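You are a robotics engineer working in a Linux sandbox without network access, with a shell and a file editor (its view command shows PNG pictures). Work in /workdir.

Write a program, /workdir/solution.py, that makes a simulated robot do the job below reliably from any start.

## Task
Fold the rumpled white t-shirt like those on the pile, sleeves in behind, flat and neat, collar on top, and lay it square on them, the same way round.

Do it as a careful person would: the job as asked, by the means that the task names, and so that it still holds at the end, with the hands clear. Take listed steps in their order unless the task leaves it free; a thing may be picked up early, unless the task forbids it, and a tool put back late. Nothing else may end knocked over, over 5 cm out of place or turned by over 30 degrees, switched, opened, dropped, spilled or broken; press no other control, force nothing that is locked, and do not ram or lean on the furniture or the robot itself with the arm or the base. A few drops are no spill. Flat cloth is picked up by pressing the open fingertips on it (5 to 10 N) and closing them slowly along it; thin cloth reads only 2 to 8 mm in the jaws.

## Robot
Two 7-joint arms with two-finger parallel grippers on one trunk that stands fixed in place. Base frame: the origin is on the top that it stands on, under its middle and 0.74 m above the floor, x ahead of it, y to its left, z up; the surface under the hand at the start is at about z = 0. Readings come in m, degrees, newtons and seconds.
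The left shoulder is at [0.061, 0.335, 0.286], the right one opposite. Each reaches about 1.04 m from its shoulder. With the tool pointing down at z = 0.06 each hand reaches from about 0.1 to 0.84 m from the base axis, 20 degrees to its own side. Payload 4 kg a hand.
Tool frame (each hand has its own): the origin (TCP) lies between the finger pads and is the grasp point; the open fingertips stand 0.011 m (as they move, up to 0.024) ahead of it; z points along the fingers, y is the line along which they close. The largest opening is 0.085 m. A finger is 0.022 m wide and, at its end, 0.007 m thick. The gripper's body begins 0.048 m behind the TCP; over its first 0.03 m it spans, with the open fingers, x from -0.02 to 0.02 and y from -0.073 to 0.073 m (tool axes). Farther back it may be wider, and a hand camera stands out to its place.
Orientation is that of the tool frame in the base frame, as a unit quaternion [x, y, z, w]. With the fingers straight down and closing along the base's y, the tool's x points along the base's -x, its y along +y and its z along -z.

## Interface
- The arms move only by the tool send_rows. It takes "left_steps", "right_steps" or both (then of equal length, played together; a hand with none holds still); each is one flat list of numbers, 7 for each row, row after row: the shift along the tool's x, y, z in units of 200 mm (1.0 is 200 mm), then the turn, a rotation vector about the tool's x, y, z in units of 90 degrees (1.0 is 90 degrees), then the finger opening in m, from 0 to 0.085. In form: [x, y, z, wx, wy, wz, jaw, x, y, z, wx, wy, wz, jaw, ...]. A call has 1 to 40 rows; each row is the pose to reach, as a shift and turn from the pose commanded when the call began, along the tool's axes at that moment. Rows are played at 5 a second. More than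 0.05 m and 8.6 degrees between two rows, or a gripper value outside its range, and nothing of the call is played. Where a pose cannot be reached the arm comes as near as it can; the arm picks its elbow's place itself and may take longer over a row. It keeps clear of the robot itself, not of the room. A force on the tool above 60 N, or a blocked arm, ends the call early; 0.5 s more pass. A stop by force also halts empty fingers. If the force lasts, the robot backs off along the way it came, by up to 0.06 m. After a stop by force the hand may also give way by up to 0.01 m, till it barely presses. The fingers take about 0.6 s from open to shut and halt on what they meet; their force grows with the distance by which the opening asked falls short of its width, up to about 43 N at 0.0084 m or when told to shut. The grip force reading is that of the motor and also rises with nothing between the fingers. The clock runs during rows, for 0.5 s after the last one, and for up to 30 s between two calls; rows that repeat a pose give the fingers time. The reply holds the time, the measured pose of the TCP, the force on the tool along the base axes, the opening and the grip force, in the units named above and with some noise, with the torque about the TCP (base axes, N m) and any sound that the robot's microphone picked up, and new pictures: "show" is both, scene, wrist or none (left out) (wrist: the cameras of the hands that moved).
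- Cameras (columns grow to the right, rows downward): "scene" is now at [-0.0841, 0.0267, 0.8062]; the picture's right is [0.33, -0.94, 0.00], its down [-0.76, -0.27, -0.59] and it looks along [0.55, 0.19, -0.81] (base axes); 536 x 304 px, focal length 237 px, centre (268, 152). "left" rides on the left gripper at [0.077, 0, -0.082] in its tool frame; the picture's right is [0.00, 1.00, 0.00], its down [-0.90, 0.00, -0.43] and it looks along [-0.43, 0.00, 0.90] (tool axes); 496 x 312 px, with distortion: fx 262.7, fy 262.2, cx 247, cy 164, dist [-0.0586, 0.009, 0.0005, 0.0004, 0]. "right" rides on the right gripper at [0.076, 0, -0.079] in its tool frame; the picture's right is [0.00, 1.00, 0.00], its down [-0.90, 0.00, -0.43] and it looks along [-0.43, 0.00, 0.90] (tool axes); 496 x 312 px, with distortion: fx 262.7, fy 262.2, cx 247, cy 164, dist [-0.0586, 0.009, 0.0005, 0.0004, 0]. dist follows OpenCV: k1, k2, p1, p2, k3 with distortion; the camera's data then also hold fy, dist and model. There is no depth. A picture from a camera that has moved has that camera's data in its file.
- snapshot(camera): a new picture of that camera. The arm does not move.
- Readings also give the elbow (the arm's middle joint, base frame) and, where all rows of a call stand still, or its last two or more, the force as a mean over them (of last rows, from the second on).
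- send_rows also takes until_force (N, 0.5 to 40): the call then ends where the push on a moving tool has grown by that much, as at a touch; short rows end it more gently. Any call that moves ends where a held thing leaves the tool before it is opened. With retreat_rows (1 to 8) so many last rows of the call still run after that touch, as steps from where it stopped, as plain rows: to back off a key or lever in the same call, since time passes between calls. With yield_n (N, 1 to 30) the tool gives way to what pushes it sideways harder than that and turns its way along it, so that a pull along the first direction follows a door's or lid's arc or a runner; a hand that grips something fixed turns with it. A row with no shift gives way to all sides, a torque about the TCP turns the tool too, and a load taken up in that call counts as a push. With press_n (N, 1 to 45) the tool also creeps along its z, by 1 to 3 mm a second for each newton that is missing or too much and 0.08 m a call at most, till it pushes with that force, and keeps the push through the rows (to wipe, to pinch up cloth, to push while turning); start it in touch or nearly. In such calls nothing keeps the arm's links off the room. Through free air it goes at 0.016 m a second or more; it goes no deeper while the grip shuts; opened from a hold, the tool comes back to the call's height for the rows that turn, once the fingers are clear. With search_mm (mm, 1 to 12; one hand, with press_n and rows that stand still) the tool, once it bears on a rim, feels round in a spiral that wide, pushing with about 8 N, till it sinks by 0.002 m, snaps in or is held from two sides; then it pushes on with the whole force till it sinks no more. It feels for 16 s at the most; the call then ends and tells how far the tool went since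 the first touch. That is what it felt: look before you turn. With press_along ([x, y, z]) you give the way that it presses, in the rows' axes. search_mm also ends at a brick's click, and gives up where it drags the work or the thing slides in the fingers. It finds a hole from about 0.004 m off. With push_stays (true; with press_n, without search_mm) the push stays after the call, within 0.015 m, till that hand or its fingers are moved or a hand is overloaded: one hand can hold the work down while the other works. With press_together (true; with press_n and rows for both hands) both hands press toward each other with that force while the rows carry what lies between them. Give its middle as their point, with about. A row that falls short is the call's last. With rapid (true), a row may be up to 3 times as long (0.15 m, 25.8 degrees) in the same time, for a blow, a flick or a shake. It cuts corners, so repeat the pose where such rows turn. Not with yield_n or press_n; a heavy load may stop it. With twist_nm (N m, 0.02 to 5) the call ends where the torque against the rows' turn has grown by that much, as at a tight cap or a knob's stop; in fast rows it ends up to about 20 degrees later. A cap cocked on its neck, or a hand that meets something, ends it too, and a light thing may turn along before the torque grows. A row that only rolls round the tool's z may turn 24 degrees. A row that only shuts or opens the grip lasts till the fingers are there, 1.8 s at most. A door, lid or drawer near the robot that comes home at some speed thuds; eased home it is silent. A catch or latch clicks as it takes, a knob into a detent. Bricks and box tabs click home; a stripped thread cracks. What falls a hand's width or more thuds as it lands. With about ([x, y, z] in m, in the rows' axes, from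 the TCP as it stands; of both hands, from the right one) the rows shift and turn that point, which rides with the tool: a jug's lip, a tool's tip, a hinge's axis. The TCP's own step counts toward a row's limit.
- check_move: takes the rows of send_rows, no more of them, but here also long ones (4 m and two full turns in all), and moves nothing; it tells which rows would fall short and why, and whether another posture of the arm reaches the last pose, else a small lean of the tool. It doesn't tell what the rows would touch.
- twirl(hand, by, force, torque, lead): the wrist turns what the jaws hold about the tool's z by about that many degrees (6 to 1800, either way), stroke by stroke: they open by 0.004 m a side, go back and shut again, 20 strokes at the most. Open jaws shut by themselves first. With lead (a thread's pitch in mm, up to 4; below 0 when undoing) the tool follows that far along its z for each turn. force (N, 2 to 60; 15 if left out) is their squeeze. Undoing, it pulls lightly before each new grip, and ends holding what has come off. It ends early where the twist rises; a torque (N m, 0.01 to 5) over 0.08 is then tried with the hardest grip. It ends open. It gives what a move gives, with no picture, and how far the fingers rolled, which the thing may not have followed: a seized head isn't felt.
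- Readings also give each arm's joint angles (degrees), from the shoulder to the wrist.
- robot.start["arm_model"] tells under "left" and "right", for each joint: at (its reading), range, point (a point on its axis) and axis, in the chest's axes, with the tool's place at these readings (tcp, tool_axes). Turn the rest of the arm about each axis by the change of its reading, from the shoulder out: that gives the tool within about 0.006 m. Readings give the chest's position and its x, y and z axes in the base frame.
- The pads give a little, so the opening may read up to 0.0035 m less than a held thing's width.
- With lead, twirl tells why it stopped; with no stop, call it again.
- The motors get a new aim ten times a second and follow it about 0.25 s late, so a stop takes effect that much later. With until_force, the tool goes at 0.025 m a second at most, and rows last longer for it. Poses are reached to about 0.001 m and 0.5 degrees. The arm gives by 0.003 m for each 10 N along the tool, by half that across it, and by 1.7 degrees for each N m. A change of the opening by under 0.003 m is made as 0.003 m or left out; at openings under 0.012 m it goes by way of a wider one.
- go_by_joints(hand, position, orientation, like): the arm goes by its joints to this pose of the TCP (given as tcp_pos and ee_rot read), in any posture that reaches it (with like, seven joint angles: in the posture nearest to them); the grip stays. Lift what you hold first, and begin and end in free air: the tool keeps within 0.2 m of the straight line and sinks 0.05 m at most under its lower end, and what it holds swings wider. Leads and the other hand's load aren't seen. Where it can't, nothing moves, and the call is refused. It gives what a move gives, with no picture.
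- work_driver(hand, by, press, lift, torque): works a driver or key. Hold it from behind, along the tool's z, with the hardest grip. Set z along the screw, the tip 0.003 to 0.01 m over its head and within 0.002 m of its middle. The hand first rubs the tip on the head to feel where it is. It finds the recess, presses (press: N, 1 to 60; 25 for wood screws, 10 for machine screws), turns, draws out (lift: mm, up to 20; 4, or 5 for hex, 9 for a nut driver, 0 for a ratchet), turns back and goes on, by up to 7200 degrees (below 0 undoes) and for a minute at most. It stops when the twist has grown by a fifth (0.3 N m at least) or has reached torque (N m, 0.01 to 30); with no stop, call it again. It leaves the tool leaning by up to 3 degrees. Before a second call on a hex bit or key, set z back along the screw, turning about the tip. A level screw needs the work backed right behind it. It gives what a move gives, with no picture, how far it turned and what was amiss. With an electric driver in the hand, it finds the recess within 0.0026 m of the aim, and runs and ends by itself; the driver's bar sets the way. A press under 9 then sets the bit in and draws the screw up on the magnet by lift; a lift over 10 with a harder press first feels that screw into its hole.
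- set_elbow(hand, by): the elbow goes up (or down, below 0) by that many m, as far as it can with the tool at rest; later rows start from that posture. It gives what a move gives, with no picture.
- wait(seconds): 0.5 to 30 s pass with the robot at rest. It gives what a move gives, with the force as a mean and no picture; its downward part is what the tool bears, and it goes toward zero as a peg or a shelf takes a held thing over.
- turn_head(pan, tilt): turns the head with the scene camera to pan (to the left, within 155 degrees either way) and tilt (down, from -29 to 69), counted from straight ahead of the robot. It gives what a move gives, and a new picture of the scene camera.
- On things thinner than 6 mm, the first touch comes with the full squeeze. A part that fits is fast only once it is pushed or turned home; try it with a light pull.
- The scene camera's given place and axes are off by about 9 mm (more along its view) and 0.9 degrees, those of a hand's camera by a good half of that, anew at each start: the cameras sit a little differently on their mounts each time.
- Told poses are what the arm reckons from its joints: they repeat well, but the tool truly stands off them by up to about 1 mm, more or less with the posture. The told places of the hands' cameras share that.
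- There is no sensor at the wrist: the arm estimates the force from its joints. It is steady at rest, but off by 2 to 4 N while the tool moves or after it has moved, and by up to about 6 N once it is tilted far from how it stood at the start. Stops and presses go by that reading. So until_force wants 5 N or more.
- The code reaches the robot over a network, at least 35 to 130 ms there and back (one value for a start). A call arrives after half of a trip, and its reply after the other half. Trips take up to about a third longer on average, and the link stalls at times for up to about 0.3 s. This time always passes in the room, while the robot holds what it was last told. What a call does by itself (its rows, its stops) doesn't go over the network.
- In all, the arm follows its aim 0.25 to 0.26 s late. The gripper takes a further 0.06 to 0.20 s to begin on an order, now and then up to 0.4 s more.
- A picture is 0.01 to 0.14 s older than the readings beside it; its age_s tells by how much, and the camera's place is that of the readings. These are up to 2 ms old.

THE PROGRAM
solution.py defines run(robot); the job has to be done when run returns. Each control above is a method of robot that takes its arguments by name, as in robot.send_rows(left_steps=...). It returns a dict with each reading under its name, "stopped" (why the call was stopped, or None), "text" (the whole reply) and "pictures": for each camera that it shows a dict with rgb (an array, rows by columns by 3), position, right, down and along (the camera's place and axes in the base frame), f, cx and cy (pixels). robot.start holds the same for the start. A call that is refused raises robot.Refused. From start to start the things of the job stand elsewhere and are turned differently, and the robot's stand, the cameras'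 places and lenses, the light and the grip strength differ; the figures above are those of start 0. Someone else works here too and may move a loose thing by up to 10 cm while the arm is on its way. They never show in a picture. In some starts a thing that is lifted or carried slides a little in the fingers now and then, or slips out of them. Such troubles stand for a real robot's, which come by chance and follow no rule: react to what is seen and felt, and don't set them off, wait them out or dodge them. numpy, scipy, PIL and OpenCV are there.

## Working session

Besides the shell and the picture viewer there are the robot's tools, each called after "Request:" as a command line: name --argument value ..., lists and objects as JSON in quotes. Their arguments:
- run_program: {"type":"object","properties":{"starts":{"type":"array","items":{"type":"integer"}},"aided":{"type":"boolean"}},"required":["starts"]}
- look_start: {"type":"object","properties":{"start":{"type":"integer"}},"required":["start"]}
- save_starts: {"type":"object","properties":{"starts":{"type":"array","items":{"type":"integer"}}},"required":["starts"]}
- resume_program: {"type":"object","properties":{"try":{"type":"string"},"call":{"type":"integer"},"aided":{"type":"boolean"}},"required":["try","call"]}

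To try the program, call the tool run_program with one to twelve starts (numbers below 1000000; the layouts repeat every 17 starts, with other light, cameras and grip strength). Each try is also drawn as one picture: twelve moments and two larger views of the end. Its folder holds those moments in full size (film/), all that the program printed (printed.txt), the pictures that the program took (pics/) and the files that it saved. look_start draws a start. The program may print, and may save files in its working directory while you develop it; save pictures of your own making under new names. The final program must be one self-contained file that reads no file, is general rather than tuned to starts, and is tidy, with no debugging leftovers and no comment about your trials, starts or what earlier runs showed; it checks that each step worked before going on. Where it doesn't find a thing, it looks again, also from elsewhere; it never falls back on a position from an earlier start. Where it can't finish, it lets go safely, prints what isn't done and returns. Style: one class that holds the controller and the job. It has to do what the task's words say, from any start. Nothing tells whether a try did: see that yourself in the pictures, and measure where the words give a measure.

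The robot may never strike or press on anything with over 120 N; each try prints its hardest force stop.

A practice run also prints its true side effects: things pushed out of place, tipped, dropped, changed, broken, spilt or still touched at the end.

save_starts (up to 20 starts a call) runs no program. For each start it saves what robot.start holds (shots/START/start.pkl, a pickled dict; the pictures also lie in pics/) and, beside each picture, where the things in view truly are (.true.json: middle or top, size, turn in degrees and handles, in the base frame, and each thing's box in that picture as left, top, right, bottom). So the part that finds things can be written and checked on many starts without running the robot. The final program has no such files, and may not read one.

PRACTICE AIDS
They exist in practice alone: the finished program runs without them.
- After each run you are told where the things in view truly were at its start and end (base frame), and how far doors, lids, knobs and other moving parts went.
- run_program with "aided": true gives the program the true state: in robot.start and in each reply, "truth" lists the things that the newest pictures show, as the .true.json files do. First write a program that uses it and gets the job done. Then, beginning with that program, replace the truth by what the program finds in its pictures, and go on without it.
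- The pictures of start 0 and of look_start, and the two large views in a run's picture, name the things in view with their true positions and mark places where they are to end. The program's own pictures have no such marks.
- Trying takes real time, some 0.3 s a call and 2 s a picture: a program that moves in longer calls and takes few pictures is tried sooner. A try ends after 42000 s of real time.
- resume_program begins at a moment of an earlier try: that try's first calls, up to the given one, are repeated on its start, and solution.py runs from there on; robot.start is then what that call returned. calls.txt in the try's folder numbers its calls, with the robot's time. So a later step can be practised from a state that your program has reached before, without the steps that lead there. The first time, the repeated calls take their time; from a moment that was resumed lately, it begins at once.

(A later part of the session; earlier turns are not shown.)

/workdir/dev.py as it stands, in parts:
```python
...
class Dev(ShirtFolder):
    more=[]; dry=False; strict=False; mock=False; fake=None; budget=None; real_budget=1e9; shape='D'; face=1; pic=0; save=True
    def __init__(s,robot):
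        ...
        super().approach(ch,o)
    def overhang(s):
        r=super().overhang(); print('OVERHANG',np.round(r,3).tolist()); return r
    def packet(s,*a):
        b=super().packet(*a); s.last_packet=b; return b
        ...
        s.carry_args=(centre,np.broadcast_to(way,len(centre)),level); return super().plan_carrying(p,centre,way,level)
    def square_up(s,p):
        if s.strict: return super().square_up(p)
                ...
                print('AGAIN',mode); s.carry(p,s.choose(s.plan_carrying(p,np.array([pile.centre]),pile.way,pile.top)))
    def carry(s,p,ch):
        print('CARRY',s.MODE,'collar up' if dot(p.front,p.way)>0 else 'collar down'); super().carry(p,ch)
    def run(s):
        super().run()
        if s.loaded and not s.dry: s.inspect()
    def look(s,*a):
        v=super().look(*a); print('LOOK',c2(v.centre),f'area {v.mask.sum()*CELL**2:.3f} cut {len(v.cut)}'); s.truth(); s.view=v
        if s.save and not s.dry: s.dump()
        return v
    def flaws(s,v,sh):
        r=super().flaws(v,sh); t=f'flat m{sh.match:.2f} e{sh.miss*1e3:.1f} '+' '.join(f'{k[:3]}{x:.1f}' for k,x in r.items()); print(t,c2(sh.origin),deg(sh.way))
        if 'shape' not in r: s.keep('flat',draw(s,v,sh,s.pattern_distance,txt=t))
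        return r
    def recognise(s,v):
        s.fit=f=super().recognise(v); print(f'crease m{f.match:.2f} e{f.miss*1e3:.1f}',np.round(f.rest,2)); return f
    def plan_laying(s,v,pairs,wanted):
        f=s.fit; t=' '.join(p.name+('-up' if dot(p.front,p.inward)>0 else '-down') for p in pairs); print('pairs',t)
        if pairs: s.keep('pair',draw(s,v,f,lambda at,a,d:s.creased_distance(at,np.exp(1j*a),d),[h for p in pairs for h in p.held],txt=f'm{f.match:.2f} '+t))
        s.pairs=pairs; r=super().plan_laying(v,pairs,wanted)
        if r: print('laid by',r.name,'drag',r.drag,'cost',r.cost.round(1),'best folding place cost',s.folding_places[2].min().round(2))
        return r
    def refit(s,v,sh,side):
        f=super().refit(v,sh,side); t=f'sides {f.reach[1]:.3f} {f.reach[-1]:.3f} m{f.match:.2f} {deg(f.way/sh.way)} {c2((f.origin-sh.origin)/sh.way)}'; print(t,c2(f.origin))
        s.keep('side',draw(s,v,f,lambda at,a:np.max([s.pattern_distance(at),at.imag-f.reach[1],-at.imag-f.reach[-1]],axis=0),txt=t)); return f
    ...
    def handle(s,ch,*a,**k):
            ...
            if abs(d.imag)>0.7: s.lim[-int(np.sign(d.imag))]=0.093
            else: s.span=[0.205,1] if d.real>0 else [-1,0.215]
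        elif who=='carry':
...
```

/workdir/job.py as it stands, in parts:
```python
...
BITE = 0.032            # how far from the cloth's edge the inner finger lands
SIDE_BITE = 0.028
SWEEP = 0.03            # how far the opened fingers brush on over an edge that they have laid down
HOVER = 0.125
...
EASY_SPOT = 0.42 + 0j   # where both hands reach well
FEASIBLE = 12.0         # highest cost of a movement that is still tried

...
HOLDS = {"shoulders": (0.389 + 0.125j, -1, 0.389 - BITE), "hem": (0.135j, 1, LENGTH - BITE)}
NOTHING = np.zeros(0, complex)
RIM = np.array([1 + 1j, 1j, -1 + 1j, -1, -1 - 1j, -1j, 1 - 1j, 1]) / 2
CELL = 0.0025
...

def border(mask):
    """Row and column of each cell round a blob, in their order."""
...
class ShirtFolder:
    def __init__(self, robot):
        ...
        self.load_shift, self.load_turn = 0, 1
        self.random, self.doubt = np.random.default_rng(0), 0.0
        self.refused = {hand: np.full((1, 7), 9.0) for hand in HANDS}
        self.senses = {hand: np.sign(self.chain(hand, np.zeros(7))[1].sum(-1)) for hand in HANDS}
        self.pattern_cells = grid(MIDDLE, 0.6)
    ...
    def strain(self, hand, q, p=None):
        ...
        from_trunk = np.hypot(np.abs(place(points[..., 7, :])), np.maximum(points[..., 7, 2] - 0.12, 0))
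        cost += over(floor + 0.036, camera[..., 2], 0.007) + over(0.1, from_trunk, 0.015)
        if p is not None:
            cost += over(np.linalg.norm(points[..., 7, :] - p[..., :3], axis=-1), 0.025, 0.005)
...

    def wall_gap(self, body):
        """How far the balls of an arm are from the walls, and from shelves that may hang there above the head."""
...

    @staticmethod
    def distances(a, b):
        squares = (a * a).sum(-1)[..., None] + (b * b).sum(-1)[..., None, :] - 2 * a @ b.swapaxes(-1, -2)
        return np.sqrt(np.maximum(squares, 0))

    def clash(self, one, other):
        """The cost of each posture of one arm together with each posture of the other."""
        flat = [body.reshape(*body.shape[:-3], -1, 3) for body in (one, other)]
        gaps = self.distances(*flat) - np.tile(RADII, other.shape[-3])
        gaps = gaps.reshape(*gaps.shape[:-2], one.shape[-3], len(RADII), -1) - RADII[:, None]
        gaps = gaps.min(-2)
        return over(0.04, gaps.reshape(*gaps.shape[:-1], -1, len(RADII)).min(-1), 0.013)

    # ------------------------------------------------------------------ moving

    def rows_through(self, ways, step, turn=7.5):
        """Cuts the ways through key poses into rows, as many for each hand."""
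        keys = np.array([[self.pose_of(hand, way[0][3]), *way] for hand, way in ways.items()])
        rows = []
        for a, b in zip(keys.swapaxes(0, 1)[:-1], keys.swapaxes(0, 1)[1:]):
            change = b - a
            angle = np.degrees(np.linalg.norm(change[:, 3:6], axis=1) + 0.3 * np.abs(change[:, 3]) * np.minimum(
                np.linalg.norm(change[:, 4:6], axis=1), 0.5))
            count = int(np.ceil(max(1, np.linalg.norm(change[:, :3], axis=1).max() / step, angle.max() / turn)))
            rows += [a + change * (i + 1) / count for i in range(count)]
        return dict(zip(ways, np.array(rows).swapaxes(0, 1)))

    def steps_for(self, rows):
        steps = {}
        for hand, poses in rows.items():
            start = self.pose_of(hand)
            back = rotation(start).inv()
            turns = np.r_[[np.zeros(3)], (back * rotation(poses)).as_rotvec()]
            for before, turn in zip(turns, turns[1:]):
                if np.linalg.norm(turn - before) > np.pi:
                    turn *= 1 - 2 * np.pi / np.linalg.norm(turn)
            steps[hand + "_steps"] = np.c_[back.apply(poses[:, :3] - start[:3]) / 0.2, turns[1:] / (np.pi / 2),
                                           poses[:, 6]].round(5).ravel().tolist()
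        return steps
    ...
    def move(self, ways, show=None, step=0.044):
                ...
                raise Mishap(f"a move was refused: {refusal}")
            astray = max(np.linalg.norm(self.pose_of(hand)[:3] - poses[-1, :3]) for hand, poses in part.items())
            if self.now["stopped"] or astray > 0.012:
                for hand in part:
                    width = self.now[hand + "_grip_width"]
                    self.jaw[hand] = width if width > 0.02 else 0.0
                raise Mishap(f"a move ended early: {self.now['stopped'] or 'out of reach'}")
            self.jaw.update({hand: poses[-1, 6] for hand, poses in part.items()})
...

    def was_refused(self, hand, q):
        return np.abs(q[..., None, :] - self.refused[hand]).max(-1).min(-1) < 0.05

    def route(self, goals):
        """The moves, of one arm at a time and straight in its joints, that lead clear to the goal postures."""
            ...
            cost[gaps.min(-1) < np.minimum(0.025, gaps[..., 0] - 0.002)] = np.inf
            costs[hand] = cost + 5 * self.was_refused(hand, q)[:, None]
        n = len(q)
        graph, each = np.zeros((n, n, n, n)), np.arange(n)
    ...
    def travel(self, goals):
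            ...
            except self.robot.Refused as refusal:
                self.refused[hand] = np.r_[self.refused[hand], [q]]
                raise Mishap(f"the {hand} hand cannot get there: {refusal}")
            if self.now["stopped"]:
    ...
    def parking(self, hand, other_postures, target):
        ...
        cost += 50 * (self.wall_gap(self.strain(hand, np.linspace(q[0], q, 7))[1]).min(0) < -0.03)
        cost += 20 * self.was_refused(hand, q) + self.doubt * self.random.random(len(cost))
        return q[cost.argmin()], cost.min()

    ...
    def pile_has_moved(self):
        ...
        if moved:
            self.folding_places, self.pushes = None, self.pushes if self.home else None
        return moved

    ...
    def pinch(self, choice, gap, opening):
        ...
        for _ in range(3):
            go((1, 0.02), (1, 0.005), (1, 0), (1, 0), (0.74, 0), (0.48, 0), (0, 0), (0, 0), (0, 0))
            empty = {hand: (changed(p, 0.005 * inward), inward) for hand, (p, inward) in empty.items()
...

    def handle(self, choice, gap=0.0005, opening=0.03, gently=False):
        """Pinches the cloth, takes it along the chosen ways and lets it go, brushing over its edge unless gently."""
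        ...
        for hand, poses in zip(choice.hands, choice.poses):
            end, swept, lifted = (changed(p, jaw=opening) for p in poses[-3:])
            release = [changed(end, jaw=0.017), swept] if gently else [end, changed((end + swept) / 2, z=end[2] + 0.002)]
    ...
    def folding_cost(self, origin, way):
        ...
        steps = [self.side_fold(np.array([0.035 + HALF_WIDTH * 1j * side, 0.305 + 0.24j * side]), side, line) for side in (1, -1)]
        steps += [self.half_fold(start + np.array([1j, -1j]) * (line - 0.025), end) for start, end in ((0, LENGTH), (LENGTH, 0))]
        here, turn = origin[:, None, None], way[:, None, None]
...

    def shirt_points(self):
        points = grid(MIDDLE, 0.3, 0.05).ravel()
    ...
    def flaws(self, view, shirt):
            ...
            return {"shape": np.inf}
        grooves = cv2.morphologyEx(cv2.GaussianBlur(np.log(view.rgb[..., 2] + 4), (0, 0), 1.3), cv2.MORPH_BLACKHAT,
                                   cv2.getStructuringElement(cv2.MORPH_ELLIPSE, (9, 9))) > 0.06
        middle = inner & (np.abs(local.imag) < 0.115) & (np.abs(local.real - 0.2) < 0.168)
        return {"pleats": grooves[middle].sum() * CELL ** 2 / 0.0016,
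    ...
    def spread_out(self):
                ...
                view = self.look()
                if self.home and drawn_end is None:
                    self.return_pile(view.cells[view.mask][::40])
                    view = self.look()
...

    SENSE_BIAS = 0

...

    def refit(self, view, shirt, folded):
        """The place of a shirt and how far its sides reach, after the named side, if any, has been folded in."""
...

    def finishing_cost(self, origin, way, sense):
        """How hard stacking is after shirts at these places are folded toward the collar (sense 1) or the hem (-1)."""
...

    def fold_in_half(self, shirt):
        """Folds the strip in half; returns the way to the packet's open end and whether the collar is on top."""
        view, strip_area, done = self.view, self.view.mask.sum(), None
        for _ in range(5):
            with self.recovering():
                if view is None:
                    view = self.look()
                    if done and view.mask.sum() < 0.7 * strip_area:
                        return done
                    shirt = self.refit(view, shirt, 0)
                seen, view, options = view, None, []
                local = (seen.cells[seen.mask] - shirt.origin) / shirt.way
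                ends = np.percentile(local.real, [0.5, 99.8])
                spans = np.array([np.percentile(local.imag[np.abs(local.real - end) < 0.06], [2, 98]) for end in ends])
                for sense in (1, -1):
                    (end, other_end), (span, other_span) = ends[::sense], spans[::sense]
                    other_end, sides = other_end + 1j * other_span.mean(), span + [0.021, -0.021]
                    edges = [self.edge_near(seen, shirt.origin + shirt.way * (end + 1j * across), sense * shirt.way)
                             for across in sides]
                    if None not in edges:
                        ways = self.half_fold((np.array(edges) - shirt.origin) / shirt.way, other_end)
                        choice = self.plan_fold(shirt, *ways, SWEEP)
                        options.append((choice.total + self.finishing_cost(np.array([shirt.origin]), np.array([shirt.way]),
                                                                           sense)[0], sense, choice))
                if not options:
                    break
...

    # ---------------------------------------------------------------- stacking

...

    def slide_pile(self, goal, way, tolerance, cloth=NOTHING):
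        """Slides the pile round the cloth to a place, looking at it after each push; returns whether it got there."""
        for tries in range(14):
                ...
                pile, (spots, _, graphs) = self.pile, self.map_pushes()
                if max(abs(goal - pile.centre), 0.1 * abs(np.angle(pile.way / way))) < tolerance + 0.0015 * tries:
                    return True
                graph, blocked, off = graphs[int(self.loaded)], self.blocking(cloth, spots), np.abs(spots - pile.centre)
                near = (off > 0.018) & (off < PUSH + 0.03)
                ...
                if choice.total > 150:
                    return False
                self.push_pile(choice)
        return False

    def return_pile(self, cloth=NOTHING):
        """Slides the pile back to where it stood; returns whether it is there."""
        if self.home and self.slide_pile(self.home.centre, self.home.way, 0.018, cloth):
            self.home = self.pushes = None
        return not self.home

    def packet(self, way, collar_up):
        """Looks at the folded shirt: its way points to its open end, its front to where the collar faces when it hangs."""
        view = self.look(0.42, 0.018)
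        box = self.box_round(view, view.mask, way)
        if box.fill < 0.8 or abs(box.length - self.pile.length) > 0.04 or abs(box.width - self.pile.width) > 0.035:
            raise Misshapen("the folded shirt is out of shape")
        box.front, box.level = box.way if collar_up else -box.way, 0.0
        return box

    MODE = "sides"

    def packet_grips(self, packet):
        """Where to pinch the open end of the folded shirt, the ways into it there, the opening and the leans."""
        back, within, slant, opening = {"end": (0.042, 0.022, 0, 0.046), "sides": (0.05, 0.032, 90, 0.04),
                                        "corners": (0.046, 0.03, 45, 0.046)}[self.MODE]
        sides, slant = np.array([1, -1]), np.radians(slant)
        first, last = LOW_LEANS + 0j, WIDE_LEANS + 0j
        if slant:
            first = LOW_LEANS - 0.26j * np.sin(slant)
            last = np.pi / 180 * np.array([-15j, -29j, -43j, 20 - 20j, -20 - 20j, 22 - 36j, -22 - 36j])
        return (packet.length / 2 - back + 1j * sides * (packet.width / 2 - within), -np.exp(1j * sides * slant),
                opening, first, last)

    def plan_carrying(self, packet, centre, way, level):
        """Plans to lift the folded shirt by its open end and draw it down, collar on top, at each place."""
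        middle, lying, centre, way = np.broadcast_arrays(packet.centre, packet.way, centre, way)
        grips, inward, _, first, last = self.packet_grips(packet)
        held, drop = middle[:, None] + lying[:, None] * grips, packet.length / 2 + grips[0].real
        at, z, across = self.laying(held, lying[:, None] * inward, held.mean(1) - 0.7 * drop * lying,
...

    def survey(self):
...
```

View /workdir/view/s.png

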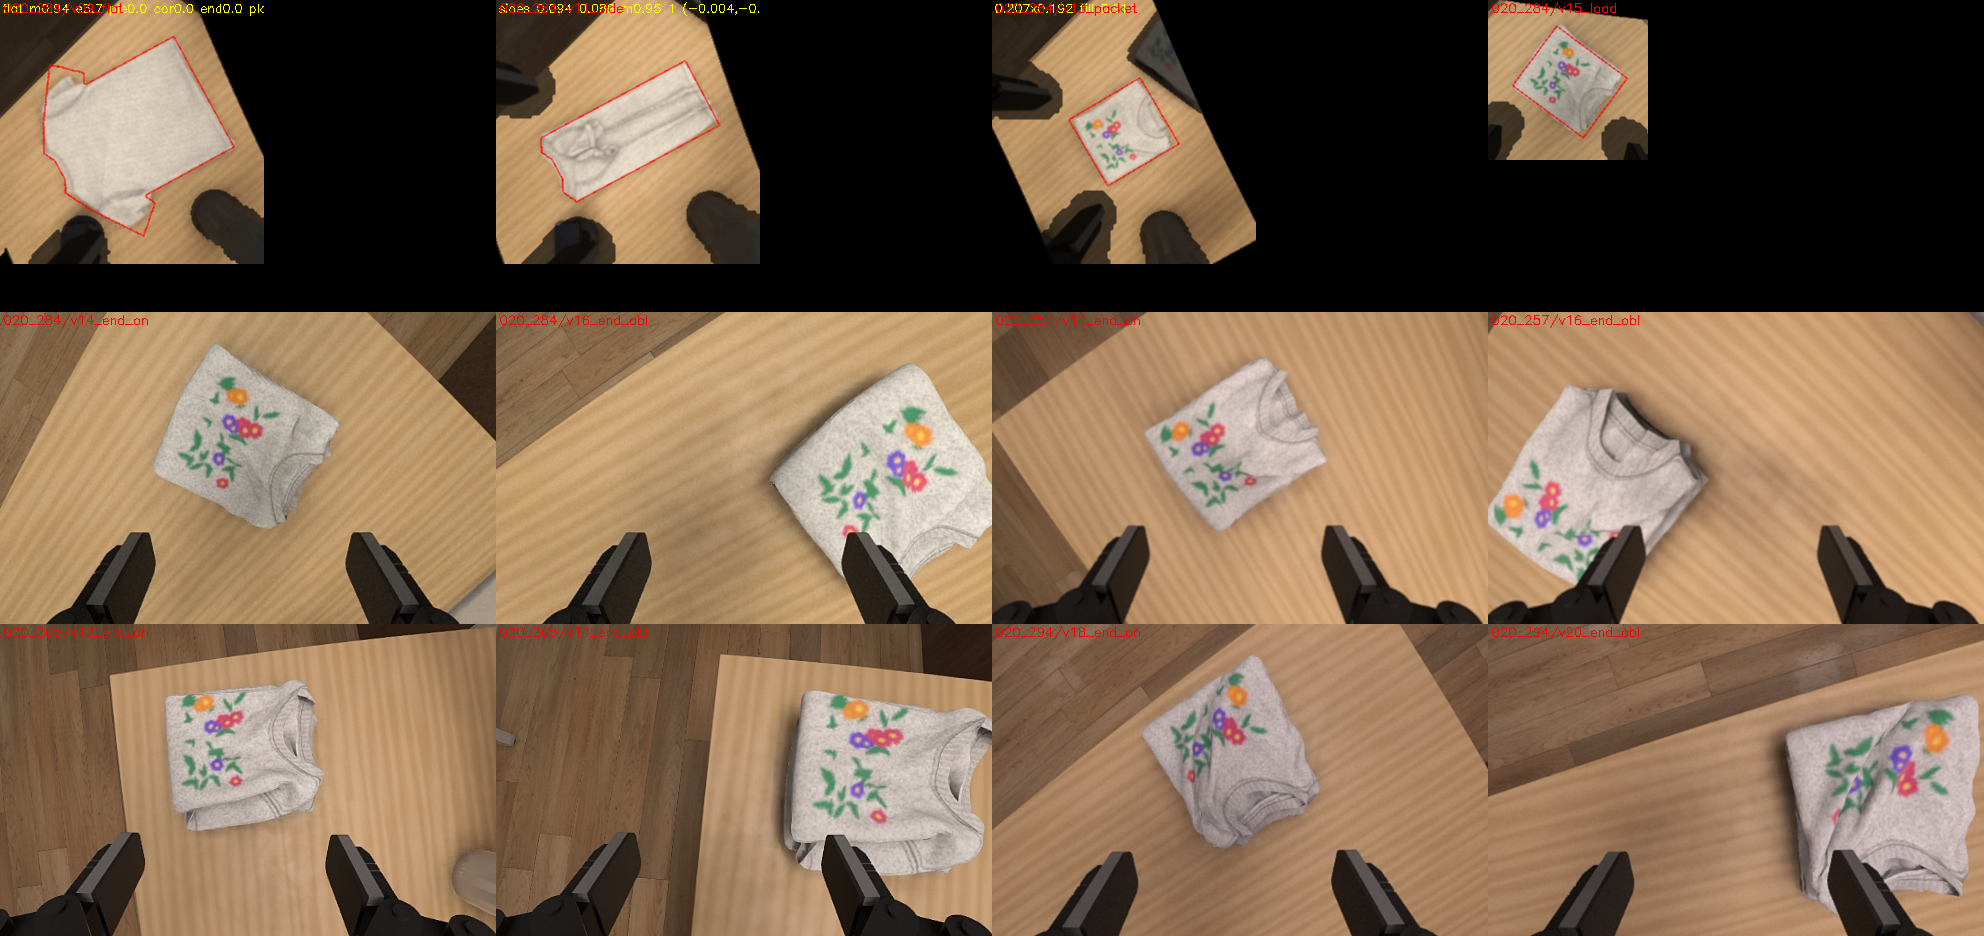

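```bash
cd /workdir && cp job.py old_job6b.py && cat > /tmp/ed1.py <<'EOF'
import sys; sys.path.insert(0,'/workdir/tools')
from e import Ed
e=Ed('/workdir/job.py')
# A
e.rep('''        self.refused = {hand: np.full((1, 7), 9.0) for hand in HANDS}
''','''        self.barred = {hand: np.zeros((0, 3)) for hand in HANDS}
''')
e.rep('''        cost += over(floor + 0.036, camera[..., 2], 0.007) + over(0.1, from_trunk, 0.015)
''','''        cost += over(floor + 0.036, camera[..., 2], 0.007) + over(0.115, from_trunk, 0.012) + over(0, points[..., 5, 0], 0.02)
        cost += 7 * (np.linalg.norm(camera[..., None, :] - self.barred[hand], axis=-1) < 0.04).sum(-1)
''')
e.rep('''    def wall_gap(self, body):''','''    def bar(self, hand, q):
        """Makes later plans avoid a posture that the robot could not take; it is known by its camera's place."""
        self.barred[hand] = np.r_[self.barred[hand], self.strain(hand, q)[1][None, -3]]

    def wall_gap(self, body):''')
e.rep('''            astray = max(np.linalg.norm(self.pose_of(hand)[:3] - poses[-1, :3]) for hand, poses in part.items())
            if self.now["stopped"] or astray > 0.012:
                for hand in part:
                    width = self.now[hand + "_grip_width"]
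                    self.jaw[hand] = width if width > 0.02 else 0.0
''','''            astray = {hand: np.linalg.norm(self.pose_of(hand)[:3] - poses[-1, :3]) for hand, poses in part.items()}
            if self.now["stopped"] or max(astray.values()) > 0.012:
                for hand in part:
                    width = self.now[hand + "_grip_width"]
                    self.jaw[hand] = width if width > 0.02 else 0.0
                    if not self.now["stopped"] and astray[hand] > 0.012:
                        self.bar(hand, self.joints(hand))
''')
e.between('''    def was_refused(self''','''    def route(self''','')
e.rep('''            costs[hand] = cost + 5 * self.was_refused(hand, q)[:, None]
''','''            costs[hand] = cost
''')
e.rep('''                self.refused[hand] = np.r_[self.refused[hand], [q]]
''','''                self.bar(hand, q)
''')
e.rep('''        cost += 20 * self.was_refused(hand, q) + self.doubt * self.random.random(len(cost))
''','''        cost += self.doubt * self.random.random(len(cost))
''')
# handling
e.rep('''SIDE_BITE = 0.028
''','''SIDE_BITE, DEEP_BITE = 0.028, 0.044
OPENING = 0.03          # of the fingers, as they come down on one or two layers of cloth
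''')
e.rep('''go((1, 0.02), (1, 0.005), (1, 0), (1, 0), (0.74, 0), (0.48, 0), (0, 0), (0, 0), (0, 0))''',
      '''go((1, 0.02), (1, 0.005), (1, 0), *[(width / opening, 0) for width in np.arange(opening, 0.014, -0.0078)],
               *[(0, 0)] * 4)''')
e.rep('''def handle(self, choice, gap=0.0005, opening=0.03, gently=False):''','''def handle(self, choice, gap=0.0005, opening=OPENING, gently=False):''')
e.rep('''(changed(p, jaw=opening) for p in poses[-3:])''','''(changed(p, jaw=opening if gently else OPENING) for p in poses[-3:])''')
# folding cost
e.between('''        steps += [self.half_fold(start''','''    def shirt_points''','''        steps.append(self.half_fold(LENGTH + np.array([1j, -1j]) * (line - 0.019), 0))
        here, turn = origin[:, None, None], way[:, None, None]
        costs = np.array([self.plan(here + turn * at[:, [0, 2, -1]], z[..., [0, 2, -1]], turn * across, 0.02).cost
                          for at, z, across in steps])
        some, stacking = costs.max(0) <= 1.5 * FEASIBLE, np.full(len(origin), 2 * FEASIBLE)
        if some.any():
            cost = self.stacking_cost(origin[some] + way[some] * (LENGTH / 4), -way[some])
            stacking[some] = np.minimum(cost - self.places_for_pile()[1][0], 2 * FEASIBLE)
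        hardest = np.maximum(costs.max(0), 0.6 * stacking)
        return hardest, costs.sum(0) + 0.7 * stacking + over(hardest, 0.6 * FEASIBLE, 1.6)

''')
e.rep('''                if self.home and drawn_end is None:
''','''                if drawn_end is None and self.pile_astray() > 0.04:
''')
e.between('''    SENSE_BIAS = 0''','''    def refit(self''','''    @staticmethod
    def side_fold(edges, side, line):
        """Ways on the shirt that turn points of one side over the line at that distance from its middle."""
        sleeve = edges.real[:, None] > 0.2
        line = line + 0.001 + 0.003 * sleeve        # the yoke folds in a wide bend, so the sleeve is taken less far
        radius = np.maximum(side * edges.imag[:, None] - SIDE_BITE - line, 0.01)
        z = FINGER + (0.75 * radius + 0.008) * np.sin(ARC) + 0.013 * ARC / np.pi
        return edges.real[:, None] + 0.013 * sleeve * ARC / np.pi + 1j * side * (line + radius * np.cos(ARC)), z, -1j * side

    @staticmethod
    def half_fold(edges, hem):
        """Ways on the shirt that take the shoulders over to just beyond the middle of the hem."""
        held, off = edges - DEEP_BITE, edges.imag - edges.imag.mean()
        radius = (hem - 0.014 + DEEP_BITE + 1j * (off + 0.004 * np.sign(off)) - held)[:, None] / 2
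        z = FINGER + 0.75 * np.abs(radius) * np.sin(ARC) + 0.018 * ARC / np.pi
        return held[:, None] + radius * (1 - np.cos(ARC)), z, -1

    def plan_fold(self, shirt, at, z, inward, sweep, leans=LOW_LEANS):
        """The best way to follow ways on the shirt, pinching square to the edge or askew."""
        twists = np.array(list(product((0, 0.35, -0.35), repeat=len(at))))[..., None]
        plan = self.plan(shirt.origin + shirt.way * at, z, shirt.way * inward * np.exp(1j * twists), sweep, leans)
        return self.choose(plan, 4 * np.abs(twists).sum((1, 2)))

    def sticking_out(self, view, shirt, side, line):
        """The points of the hem and of the sleeve, toward its shoulder, that lie well beyond a fold line."""
        local = (view.cells - shirt.origin) / shirt.way
        hidden = ~view.seen & grown(view.mask, 14) & (np.abs(local.imag) < min(shirt.reach[side], HALF_WIDTH))
        local, edges = local[view.mask | hidden & (self.pattern_distance(local) < 0)], []
        hem, local = local.real[np.abs(local.imag) < line].min(), local[side * local.imag > line + 0.018]
        for part in (local[np.abs(local.real - hem - 0.03) < 0.012], local[local.real > 0.2]):
            if len(part) > 15:
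                score = side * part.imag + 0.25 * part.real
                outer = np.sort(part.real[score > np.percentile(score, 99) - 0.02])
                along = outer[len(outer) // 2]
                edges.append(along + 1j * side * np.percentile(side * part.imag[np.abs(part.real - along) < 0.012], 98))
        return np.array(edges)

''')
e.rep('''NOTHING = np.zeros(0, complex)
''','''ARC = np.radians([0, 45, 90, 135, 180])
NOTHING = np.zeros(0, complex)
''')
e.between('''    def finishing_cost(self''','''    # ---------------------------------------------------------------- stacking''','''    def fold_in_half(self, shirt):
        """Folds the collar end of the strip over to the hem; returns the way to the packet's open end."""
        view, strip_area = self.view, self.view.mask.sum()
        for _ in range(5):
            with self.recovering():
                if view is None:
                    view = self.look()
                    if view.mask.sum() < 0.7 * strip_area:
                        return -shirt.way
                    shirt = self.refit(view, shirt, 0)
                seen, view = view, None
                local = (seen.cells[seen.mask] - shirt.origin) / shirt.way
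                hem, collar = np.percentile(local.real, [0.5, 99.8])
                hem_span, span = (np.percentile(local.imag[np.abs(local.real - end) < 0.06], [2, 98]) for end in (hem, collar))
                edges = [self.edge_near(seen, shirt.origin + shirt.way * (collar + 1j * across), -shirt.way)
                         for across in span + [0.015, -0.015]]
                if None in edges:
                    break
                ways = self.half_fold((np.array(edges) - shirt.origin) / shirt.way, hem + 1j * hem_span.mean())
                self.handle(self.plan_fold(shirt, *ways, 0.045, LOW_LEANS - 0.12j), 0.0003, DEEP_BITE + 0.002)
                self.last_seen = shirt.origin + shirt.way * LENGTH / 4
                return -shirt.way
        raise Misshapen("the shirt could not be folded in half")

''')
e.rep('''            self.folding_places, self.pushes = None, self.pushes if self.home else None
''','''            self.folding_places, self.pushes = None, self.pushes if self.home else None
''')
e.between('''                if max(abs(goal - pile.centre), 0.1''','''                graph, blocked, off''','''                if max(abs(goal - pile.centre), 0.07 * abs(np.angle(pile.way / way))) < min(0.022 + 0.002 * tries, 0.034):
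                    return
''')
e.rep('''    def slide_pile(self, goal, way, tolerance, cloth=NOTHING):
        """Slides the pile round the cloth to a place, looking at it after each push; returns whether it got there."""''','''    def slide_pile(self, goal, way, cloth):
        """Slides the pile round the cloth as near to a place as it can be pushed, looking at it after each push."""''')
e.between('''                    return False
                self.push_pile(choice)''','''    def survey(self''','''                    return
                self.push_pile(choice)

    def pile_astray(self):
        """How far the pile is from where it stood before it was first pushed; its turn counts too."""
        home = self.home or self.pile
        return max(abs(self.pile.centre - home.centre), 0.09 * abs(np.angle(self.pile.way / home.way)))

    def return_pile(self, cloth=NOTHING):
        if self.pile_astray() > 0.025:
            self.slide_pile(self.home.centre, self.home.way, cloth)

    def packet(self, way):
        """Looks at the folded shirt; its way points to its open end, where the collar is."""
        view = self.look(0.42, 0.018)
        box = self.box_round(view, view.mask, way)
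        self.inspect(box, 0.03)
        return box

    def inspect(self, box, limit):
        pass

    MODE = "sides"

    def packet_grips(self, packet):
        """Where to pinch the open end of the folded shirt, the ways into it there, the opening and the leans."""
        back, aside, slant, opening = {"end": (0.055, 0.068, 0, 0.054), "sides": (0.052, 0.055, 90, 0.05)}[self.MODE]
        sides, slant = np.array([1, -1]), np.radians(slant)
        first, last = LOW_LEANS - 0.19j, WIDE_LEANS + 0j
        if slant:
            first = LOW_LEANS - 0.26j
            last = np.pi / 180 * np.array([-15j, -29j, -43j, 20 - 20j, -20 - 20j, 22 - 36j, -22 - 36j])
        return packet.length / 2 - back + 1j * sides * aside, -np.exp(1j * sides * slant), opening, first, last

    def plan_carrying(self, packet, centre, way, level):
        """Plans to lift the folded shirt by its open end and draw it down on a level at each place."""
        middle, lying, centre, way = np.broadcast_arrays(packet.centre, packet.way, centre, way)
        grips, inward, _, first, last = self.packet_grips(packet)
        held, drop = middle[:, None] + lying[:, None] * grips, packet.length / 2 + grips[0].real
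        at, z, across = self.laying(held, lying[:, None] * inward, held.mean(1) - 0.7 * drop * lying,
                                    centre + way * (grips[0].real + (0.01 if self.MODE == "end" else 0.004)), way, way / lying, drop, 0.035, 0.004)
        z = z + [0, self.pile.top - 0.015, self.pile.top - 0.015, level + 0.005, level + 0.015, level + 0.012]
        return self.plan(at, z, across, -0.018 * inward, np.array([first] * 2 + [last] * 7)[:, None], 0.18)

    def stacking_cost(self, centre, way):
        """How hard it is to get folded shirts at these places onto the pile."""
        goals, costs = (part[:60] for part in self.places_for_pile())
        costs = costs + self.blocking(centre[:, None] + way[:, None] * rim_of(self.pile), goals)
        best = np.c_[costs.argmin(1), (costs + 12 * np.abs(goals - centre[:, None])).argmin(1)]
        packets = SimpleNamespace(centre=centre.repeat(2), way=way.repeat(2), length=self.pile.length)
        carrying = self.plan_carrying(packets, goals[best.ravel()], self.pile.way, self.pile.top).cost
        return (np.take_along_axis(costs, best, 1) + carrying.reshape(-1, 2)).min(1)

    def carry(self, packet, choice):
        self.handle(choice, 0.0003, self.packet_grips(packet)[2], gently=True)

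    def put_aside(self, packet):
        """Lays the folded shirt where it is easier to take to the pile from; returns the way to its open end."""
        centre, way, cost = self.placements(rim_of(packet), np.array([0.13, -0.1]), 12, 0.03)
        cost += np.minimum(self.stacking_cost(centre, way), 3 * FEASIBLE) + 2 * np.abs(np.angle(way / self.pile.way))
        choice = self.choose(self.plan_carrying(packet, centre, way, 0.0), cost + 2 * np.abs(centre - packet.centre))
        self.carry(packet, choice)
        self.last_seen = centre[choice.index]
        return way[choice.index]

    def stack(self, way):
        """Takes the folded shirt to the pile, which is first slid within reach of both hands if need be."""
        self.pile_has_moved()
        slides = asides = 0
        for _ in range(9):
            with self.recovering():
                packet = self.packet(way)
                cloth = self.view.cells[self.view.mask][::20]
                centres, costs = self.places_for_pile(cloth)
                stays = np.abs(centres - self.pile.centre) == np.abs(centres - self.pile.centre).min()
                best = np.argsort(costs - 1e3 * stays)[:40]
                centres, costs = np.where(stays, self.pile.centre, centres)[best], (costs + 3 * slides * ~stays)[best]
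                choice = self.choose(self.plan_carrying(packet, centres, self.pile.way, self.pile.top), 0.7 * costs)
                if choice.total > (1.5 + asides) * FEASIBLE or choice.cost > FEASIBLE:
                    if asides == 3:
                        break
                    way, asides = self.put_aside(packet), asides + 1
                elif choice.index:
                    self.slide_pile(centres[choice.index], self.pile.way, cloth)
                    slides += 1
                else:
                    self.carry(packet, choice)
                    self.loaded = True
                    return
        raise Misshapen("the folded shirt could not be taken to the pile")

    def check_stack(self):
        """Makes sure that the shirt lies neatly on the pile and sticks out nowhere."""
        pile = self.pile
        for _ in range(4):
            with self.recovering():
                box = self.box_in_view(self.watch(pile.centre, 0.42), pile.centre, pile.top + 0.012, pile.way)
                if not box:
                    continue
                self.load_shift, self.load_turn = (box.centre - pile.centre) / pile.way, box.way / pile.way
                local = (self.view.cells[self.view.mask] - pile.centre) / pile.way
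                ends = np.array([np.percentile(part, [0.3, 99.7]) for part in (local.real, local.imag)])
                beyond = ends * [-1, 1] + CELL - np.array([[pile.length], [pile.width]]) / 2
                print("OVERHANG", np.round(beyond, 3).tolist())
                if beyond.max() > 0.014:
                    break
                return self.inspect(box, 0.03)
        raise Misshapen("the shirt does not lie square on the pile")

    def take_off(self):
        """Draws the shirt off the pile and onto the table."""
        for tries in range(6):
            with self.recovering():
                if tries == 3:
                    self.return_pile()
                self.pile_has_moved()
                beside = self.view.mask & (box_distance(self.view.cells, self.pile) > 0.04)
                if beside.sum() * CELL ** 2 < 0.015:
                    inward = self.pile.way * np.array([1, 1j, -1, -1j])
                    self.draw_out(self.view, (self.pile.centre - 0.08 * inward, inward, np.zeros(4)),
                                  self.pile.top + 0.014 - 0.002 * tries)
                self.loaded, self.load_shift, self.load_turn = False, 0, 1
                return
        raise Stuck("the shirt lies on the pile, but not neatly")

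''')
e.between('''    def run(self):''','''def run(robot):''','''    def fold_and_stack(self):
        """Does the job, and does it anew from the spreading on whenever the shirt turns out untidy."""
        for self.round in range(ROUNDS):
            try:
                if self.loaded:
                    self.take_off()
                self.stack(self.fold_in_half(self.fold_sides(self.spread_out())))
                self.check_stack()
                if self.pile_astray() > 0.025:
                    self.return_pile()
                    self.check_stack()
                return
            except Misshapen as fault:
                print("not good enough:", fault)
        self.return_pile(NOTHING if self.loaded else self.look().outline)
        raise Stuck("the shirt could not be folded neatly")

    def run(self):
        try:
            self.survey()
            self.fold_and_stack()
            if self.pile_astray() > 0.045:
                raise Stuck("the pile could not be put back in its place")
        except (Stuck, Mishap) as problem:
            self.let_go()
            print("not done:", problem)


''')
e.rep('''FEASIBLE = 12.0 ''','''ROUNDS = 5              # how often the job is begun at the most
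FEASIBLE = 12.0 ''')
e.rep('''        self.random, self.doubt = np.random.default_rng(0), 0.0
''','''        self.random, self.doubt, self.round = np.random.default_rng(0), 0.0, 0
''')
e.save()
EOF
python3 /tmp/ed1.py && python3 -c "import job" && cat > tools/t_pack.py <<'EOF'
import sys; sys.path[:0]=['/workdir/tools']
from rp import *
import os
T=[]
for run in sys.argv[1].split(','):
  for d in sorted(glob.glob(f'runs/{run}_*')):
    k=int(d.split('start')[1]); L=open(d+'/log.txt').read().split('\n'); n=0; seen=set(); cnt=0
    for l in L:
        m=re.match(r'\[(\d+)\]',l)
        if m: n=int(m[1])
        m=re.match(r'packet (\S+)x(\S+) fill (\S+) \((\S+),(\S+)\) (\S+)',l); kind='P'
        if m: way=np.exp(1j*np.radians(float(m[6])))
        else:
            m=re.match(r"box \['(overhang|check_stack)'.*\) (\S+) \d\.\d+x",l); kind='L'
            if m: way=np.exp(1j*np.radians(float(m[2])))
        if not m: continue
        fs=[x for x in (n,n+1,n-1) if os.path.exists(f'{d}/look{x:03d}.pkl')]
        if not fs or (kind in seen and len(sys.argv)<3): continue
        seen.add(kind)
        j=folder(run,k); v=view_of(j,run,k,fs[0]); b=j.box_round(v,v.mask,way)
        if (v.ink&grown(v.mask,-4)).sum()<50: continue
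        T.append((f'{run}:{k}{kind}',j,v,b))
pickle.dump([(t,vars(j.pile),v,b) for t,j,v,b in T],open('/tmp/packs.pkl','wb')); print(len(T))
EOF
python3 tools/t_pack.py 018,019,020
```

```text
29
```

```bash
cd /workdir && cat > tools/t_pack2.py <<'EOF'
import sys; sys.path[:0]=['/workdir/tools']
from rp import *
T=[]
def metrics(v,b):
    local=(v.cells-b.centre)/b.way
    ink=v.ink&grown(v.mask,-2)
    shade=np.log(v.rgb.max(-1)+4)
    plain=grown(v.mask,-3)&~grown(ink,2)
    w=plain.astype('f4')
    def blur(s): return cv2.GaussianBlur(shade*w,(0,0),s)/(cv2.GaussianBlur(w,(0,0),s)+1e-4)
    sm=blur(1.3); sm=np.where(plain,sm,blur(4))
    g=cv2.morphologyEx(sm,cv2.MORPH_BLACKHAT,cv2.getStructuringElement(cv2.MORPH_ELLIPSE,(9,9)))
    zone=grown(v.mask,-5)&plain&(np.abs((local-b.length/2).real/0.085+1j*local.imag/0.08)>1)
    gr=(g>0.06)&zone; gr2=(g>0.10)&zone
    li=local[ink]
    lo,hi=np.percentile(li.imag,[1,99]); top=np.percentile(li.real,99)
    return gr,gr2,zone,f'{b.length:.3f}x{b.width:.3f} f{b.fill:.2f}',f'g{gr.sum()*CELL**2*1e4:.1f} {gr2.sum()*CELL**2*1e4:.1f} ink{ink.sum()*CELL**2*1e4:.0f}',f'c{(lo+hi)*50:.1f} w{(hi-lo)*100:.1f} top{(b.length/2-top)*100:.1f}'
for t,p,v,b in pickle.load(open('/tmp/packs.pkl','rb')):
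    gr,gr2,zone,*txt=metrics(v,b)
    loc=np.arange(0.15,-0.19,-0.0013)[:,None]+1j*np.arange(0.135,-0.135,-0.0013)
    g=np.median(v.rgb[v.mask].max(-1)); at=b.centre+b.way*loc
    im=np.stack([sample(v.rgb[...,c],v.cells,at) for c in range(3)],-1); im=np.clip((im*(200/g)-60)*1.35,0,255).astype('u1')
    m=sample(gr,v.cells,at,0)>0; im[m&~grown(m,-1)]=(255,0,0)
    im[-44:]=0
    cv2.putText(im,t,(2,11),0,0.45,(0,0,255),1)
    for i,x in enumerate(txt): cv2.putText(im,x,(2,im.shape[0]-31+14*i),0,0.45,(255,255,0),1)
    T.append(im)
while len(T)%8: T.append(T[0]*0)
cv2.imwrite('view/s.png',np.vstack([np.hstack(T[i:i+8]) for i in range(0,len(T),8)])[...,::-1])
EOF
python3 tools/t_pack2.py
```

```text
(no output)
```

View /workdir/view/s.png

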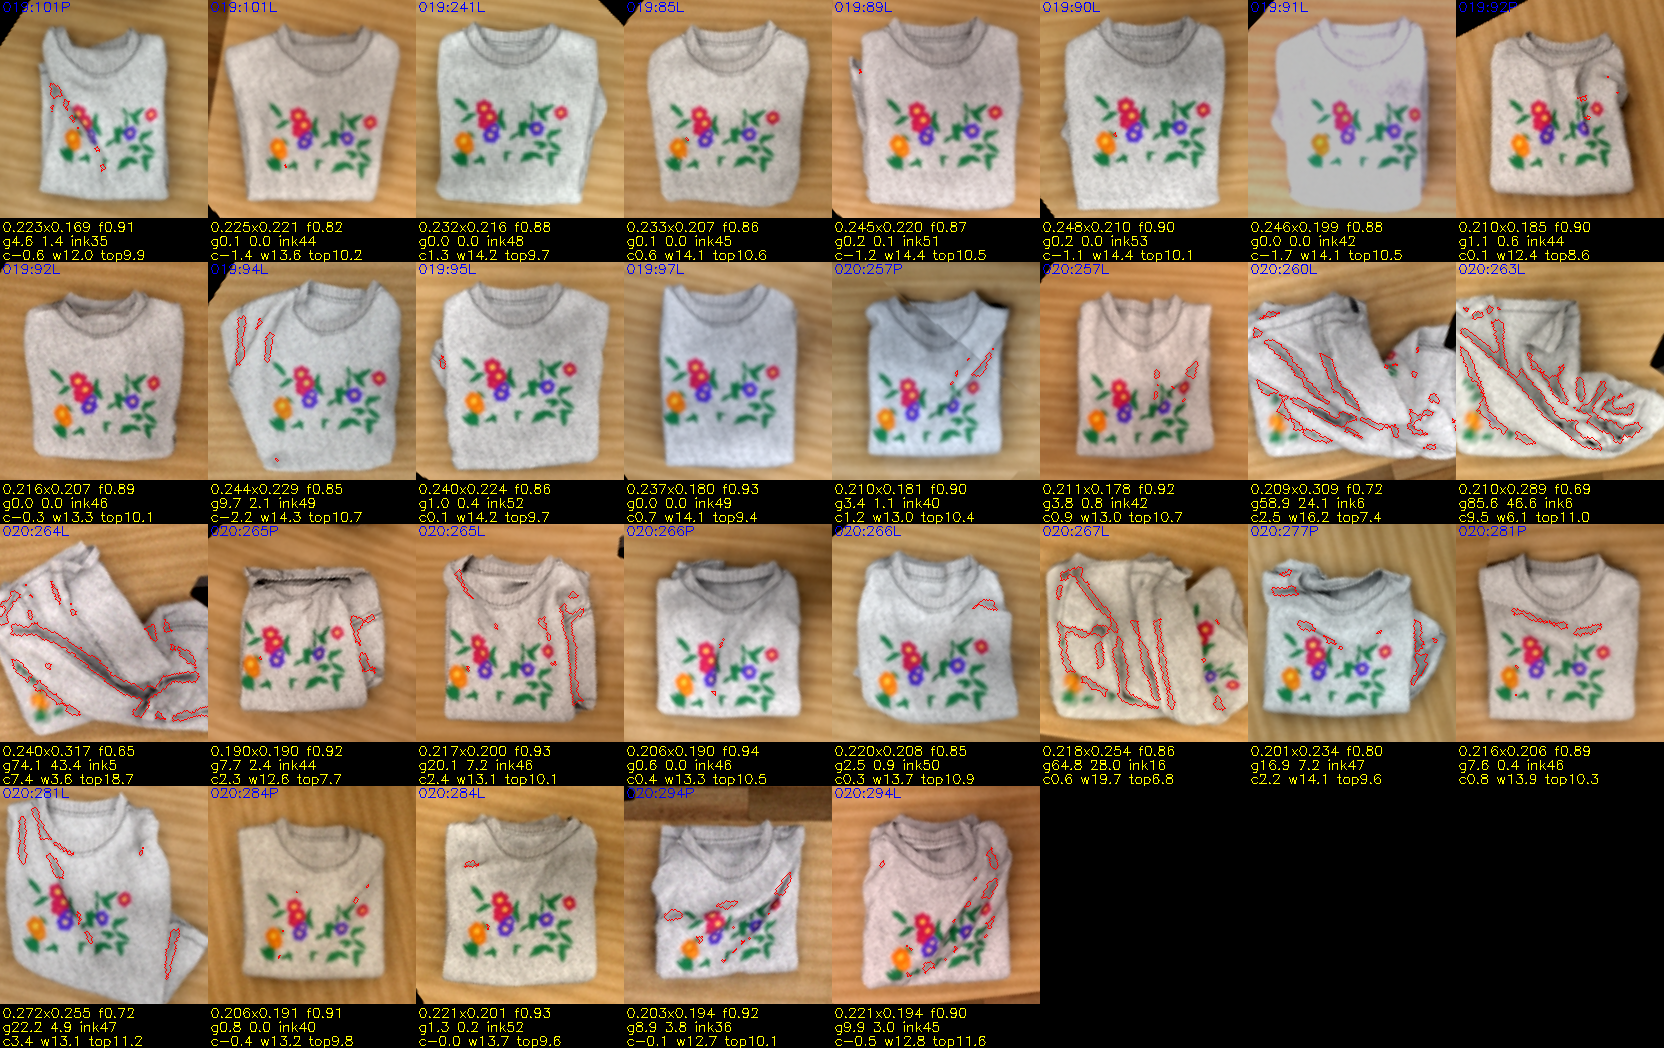

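```bash
cd /workdir && cat > /tmp/ed2.py <<'EOF'
import sys; sys.path.insert(0,'/workdir/tools')
from e import Ed
e=Ed('/workdir/job.py')
e.rep('''def border(mask):''','''def groove_depth(shade):
    """How much darker than its two sides each cell is."""
    return cv2.morphologyEx(shade, cv2.MORPH_BLACKHAT, cv2.getStructuringElement(cv2.MORPH_ELLIPSE, (9, 9)))


def border(mask):''')
e.between('''        grooves = cv2.morphologyEx(''','''        middle = inner &''','''        grooves = groove_depth(cv2.GaussianBlur(np.log(view.rgb[..., 2] + 4), (0, 0), 1.3)) > 0.06
''')
e.between('''        self.inspect(box, 0.03)
        return box''','''    MODE = "sides"''','''        self.insist_on(self.faults(box), 0.3)
        return box

    def faults(self, box):
        """How far the folded shirt in the newest view is from being neat: 1 is just good, infinite will not do."""
        view, pile = self.view, self.pile
        local, ink = (view.cells - box.centre) / box.way, view.ink & grown(view.mask, -2)
        if ink.sum() * CELL ** 2 < 0.002:
            return {"front": np.inf}
        plain, shade = grown(view.mask, -3) & ~grown(ink, 2), np.log(view.rgb.max(-1) + 4)
        fine, coarse = (cv2.GaussianBlur(shade * plain, (0, 0), blur) / (cv2.GaussianBlur(plain.astype("f4"), (0, 0), blur) + 1e-4)
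                        for blur in (1.3, 4))
        grooves = (groove_depth(np.where(plain, fine, coarse)) > 0.1) & plain & grown(view.mask, -5)
        off_collar = np.hypot((local.real - box.length / 2) / 0.085, local.imag / 0.08) > 1
        ring, bulges = (view.ring - box.centre) / box.way, []
        for outward, half in ((1j, box.length / 2), (-1j, box.length / 2), (-1, box.width / 2)):
            side = ring / outward
            side = side.real[(side.real > 0) & (np.abs(side.imag) < half - 0.035)]
            bulges.append(np.ptp(np.percentile(side, [40, 98])) if len(side) else 1)
        return {"pleats": (grooves & off_collar).sum() * CELL ** 2 / 0.0002, "bulges": max(bulges) / 0.014,
                "middle": abs(np.percentile(local.imag[ink], [1, 99]).mean()) / 0.02, "corners": (1 - box.fill) / 0.14,
                "size": max(abs(box.length - pile.length - 0.002), abs(box.width - pile.width - 0.002)) / 0.022}

    def insist_on(self, faults, leniency):
        """Rejects the folded shirt for its worst fault, less readily with each round."""
        worst = max(faults, key=faults.get)
        if faults[worst] > 1 + leniency * self.round / (ROUNDS - self.round):
            raise Misshapen(f"the folded shirt is not neat ({worst})")

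''')
e.between('''                print("OVERHANG"''','''    def take_off''','''                return self.insist_on({**self.faults(box), "overhang": beyond.max() / 0.014}, 0.2)
        raise Misshapen("the shirt is not seen on the pile")

''')
e.save()
e=Ed('/workdir/dev.py')
e.between('''    def overhang(s):''','''    def packet(s,*a):''','''    def insist_on(s,f,l):
        print('FAULTS',callers(1)[0],' '.join(f'{k}{v:.2f}' for k,v in f.items()))
        if s.dry:
            if s.fault and 'overhang' in f: s.fault-=1; raise Misshapen('mock')
            return
        if 'overhang' in f and s.save:
            pile=s.pile; local=(s.view.cells[s.view.mask]-pile.centre)/pile.way
            print('OVERHANG',np.round(np.array([np.percentile(p,[0.3,99.7]) for p in (local.real,local.imag)])*[-1,1]+CELL-np.array([[pile.length],[pile.width]])/2,3).tolist())
            with s.recovering():
                h=list(s.now['pictures'])[0]; keep=s.view; out=unit(pile.centre-BASE[h])
                off=min((0.17j*out,-0.17j*out),key=lambda o:abs(pile.centre+o-0.35))
                s.watch(pile.centre+off,0.33,[h]); s.shoot('obl'); s.view=keep
        super().insist_on(f,l)
''')
e.between('''    def square_up(s,p):''','''    def look(s,*a):''','''    def carry(s,p,ch):
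        print('CARRY',s.MODE); super().carry(p,ch)
    def pat(s):
        pile=s.pile
        for name,spots in (('fold',[-0.085+0.055j,-0.085-0.055j]),('collar',[0.075+0.055j,0.075-0.055j]),('mid',[0.045j,-0.045j])):
            for sp in spots:
                with s.recovering():
                    at=pile.centre+pile.way*(sp+s.load_shift)
                    ch=s.choose(s.plan(at,pile.top+FINGER+np.array([0.06,0.0]),pile.way*np.array([1,1j])[:,None,None],0.0,hover=0.17))
                    goals={ch.hands[0]:ch.postures[0]}; h=ch.hands[0]
                    goals[OTHER[h]]=s.parking(OTHER[h],ch.postures[0][None],at)[0]
                    if ch.cost>FEASIBLE: continue
                    s.travel(goals); hover,above,below=ch.poses[0,:3]
                    s.move({h:[hover,above]}); s.move({h:[changed(below,z=below[2]+0.008)]*2},step=0.015); s.move({h:[above,hover]})
            with s.recovering():
                s.watch(pile.centre,0.42); print('PATTED',name); s.truth(); s.shoot('pat')
    def run(s):
        super().run(); print('FINISHED'); s.truth()
        if s.loaded and not s.dry:
            s.inspect()
            if s.patting: s.pat()
            if s.offing: s.take_off(); s.look(); s.pile_has_moved()
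''')
e.rep('''    more=[]; dry=False;''','''    fault=0; patting=offing=False; dry=False;''')
e.rep("""            else: s.span=[0.205,1] if d.real>0 else [-1,0.215]""","""            else: s.span=[-1,0.215]""")
e.save()
e=Ed('/workdir/tools/mock.py')
e.between("""        if s.fault and 'overhang'""","""        v=SimpleNamespace(cells=cells,seen""","")
e.rep("rgb=np.zeros(m.shape+(3,)))","rgb=np.zeros(m.shape+(3,)),ink=m&False)")
e.rep("'over:'","'enough'")
e.save()
EOF
python3 /tmp/ed2.py && cat > tools/t_pack3.py <<'EOF'
import sys; sys.path[:0]=['/workdir/tools']
from rp import *
j=folder('020',284)
for t,p,v,b in pickle.load(open('/tmp/packs.pkl','rb')):
    j.pile=SimpleNamespace(**p); j.view=v
    print(t,' '.join(f'{k[:3]}{x:.1f}' for k,x in j.faults(b).items()))
EOF
python3 tools/t_pack3.py
```

```text
019:101P ple0.7 bul0.3 mid0.3 cor0.6 siz0.9
019:101L ple0.0 bul1.3 mid0.7 cor1.3 siz1.5
019:241L ple0.0 bul1.0 mid0.6 cor0.8 siz1.3
019:85L ple0.0 bul0.8 mid0.3 cor1.0 siz0.8
019:89L ple0.0 bul1.1 mid0.6 cor0.9 siz1.4
019:90L ple0.0 bul0.5 mid0.6 cor0.7 siz1.2
019:91L ple0.0 bul0.6 mid0.8 cor0.8 siz1.2
019:92P ple0.3 bul0.6 mid0.0 cor0.7 siz0.3
019:92L ple0.0 bul0.6 mid0.1 cor0.8 siz1.1
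019:94L ple1.1 bul1.1 mid1.1 cor1.1 siz1.8
019:95L ple0.2 bul1.2 mid0.0 cor1.0 siz1.7
019:97L ple0.0 bul0.2 mid0.4 cor0.5 siz0.8
020:257P ple0.6 bul0.4 mid0.6 cor0.7 siz0.6
020:257L ple0.4 bul0.2 mid0.5 cor0.5 siz0.5
020:260L froinf
020:263L froinf
020:264L froinf
020:265P ple1.2 bul0.2 mid1.2 cor0.6 siz1.2
020:265L ple3.6 bul0.2 mid1.2 cor0.5 siz0.7
020:266P ple0.0 bul0.2 mid0.2 cor0.4 siz0.8
020:266L ple0.5 bul0.6 mid0.2 cor1.0 siz0.9
020:267L froinf
020:277P ple3.6 bul1.5 mid1.1 cor1.4 siz2.1
020:281P ple0.2 bul0.8 mid0.4 cor0.8 siz0.7
020:281L ple2.5 bul3.5 mid1.7 cor2.0 siz2.9
020:284P ple0.0 bul0.3 mid0.2 cor0.6 siz0.7
020:284L ple0.1 bul0.2 mid0.0 cor0.5 siz0.6
020:294P ple1.9 bul0.5 mid0.1 cor0.6 siz0.7
020:294L ple1.5 bul0.3 mid0.2 cor0.7 siz0.4
```

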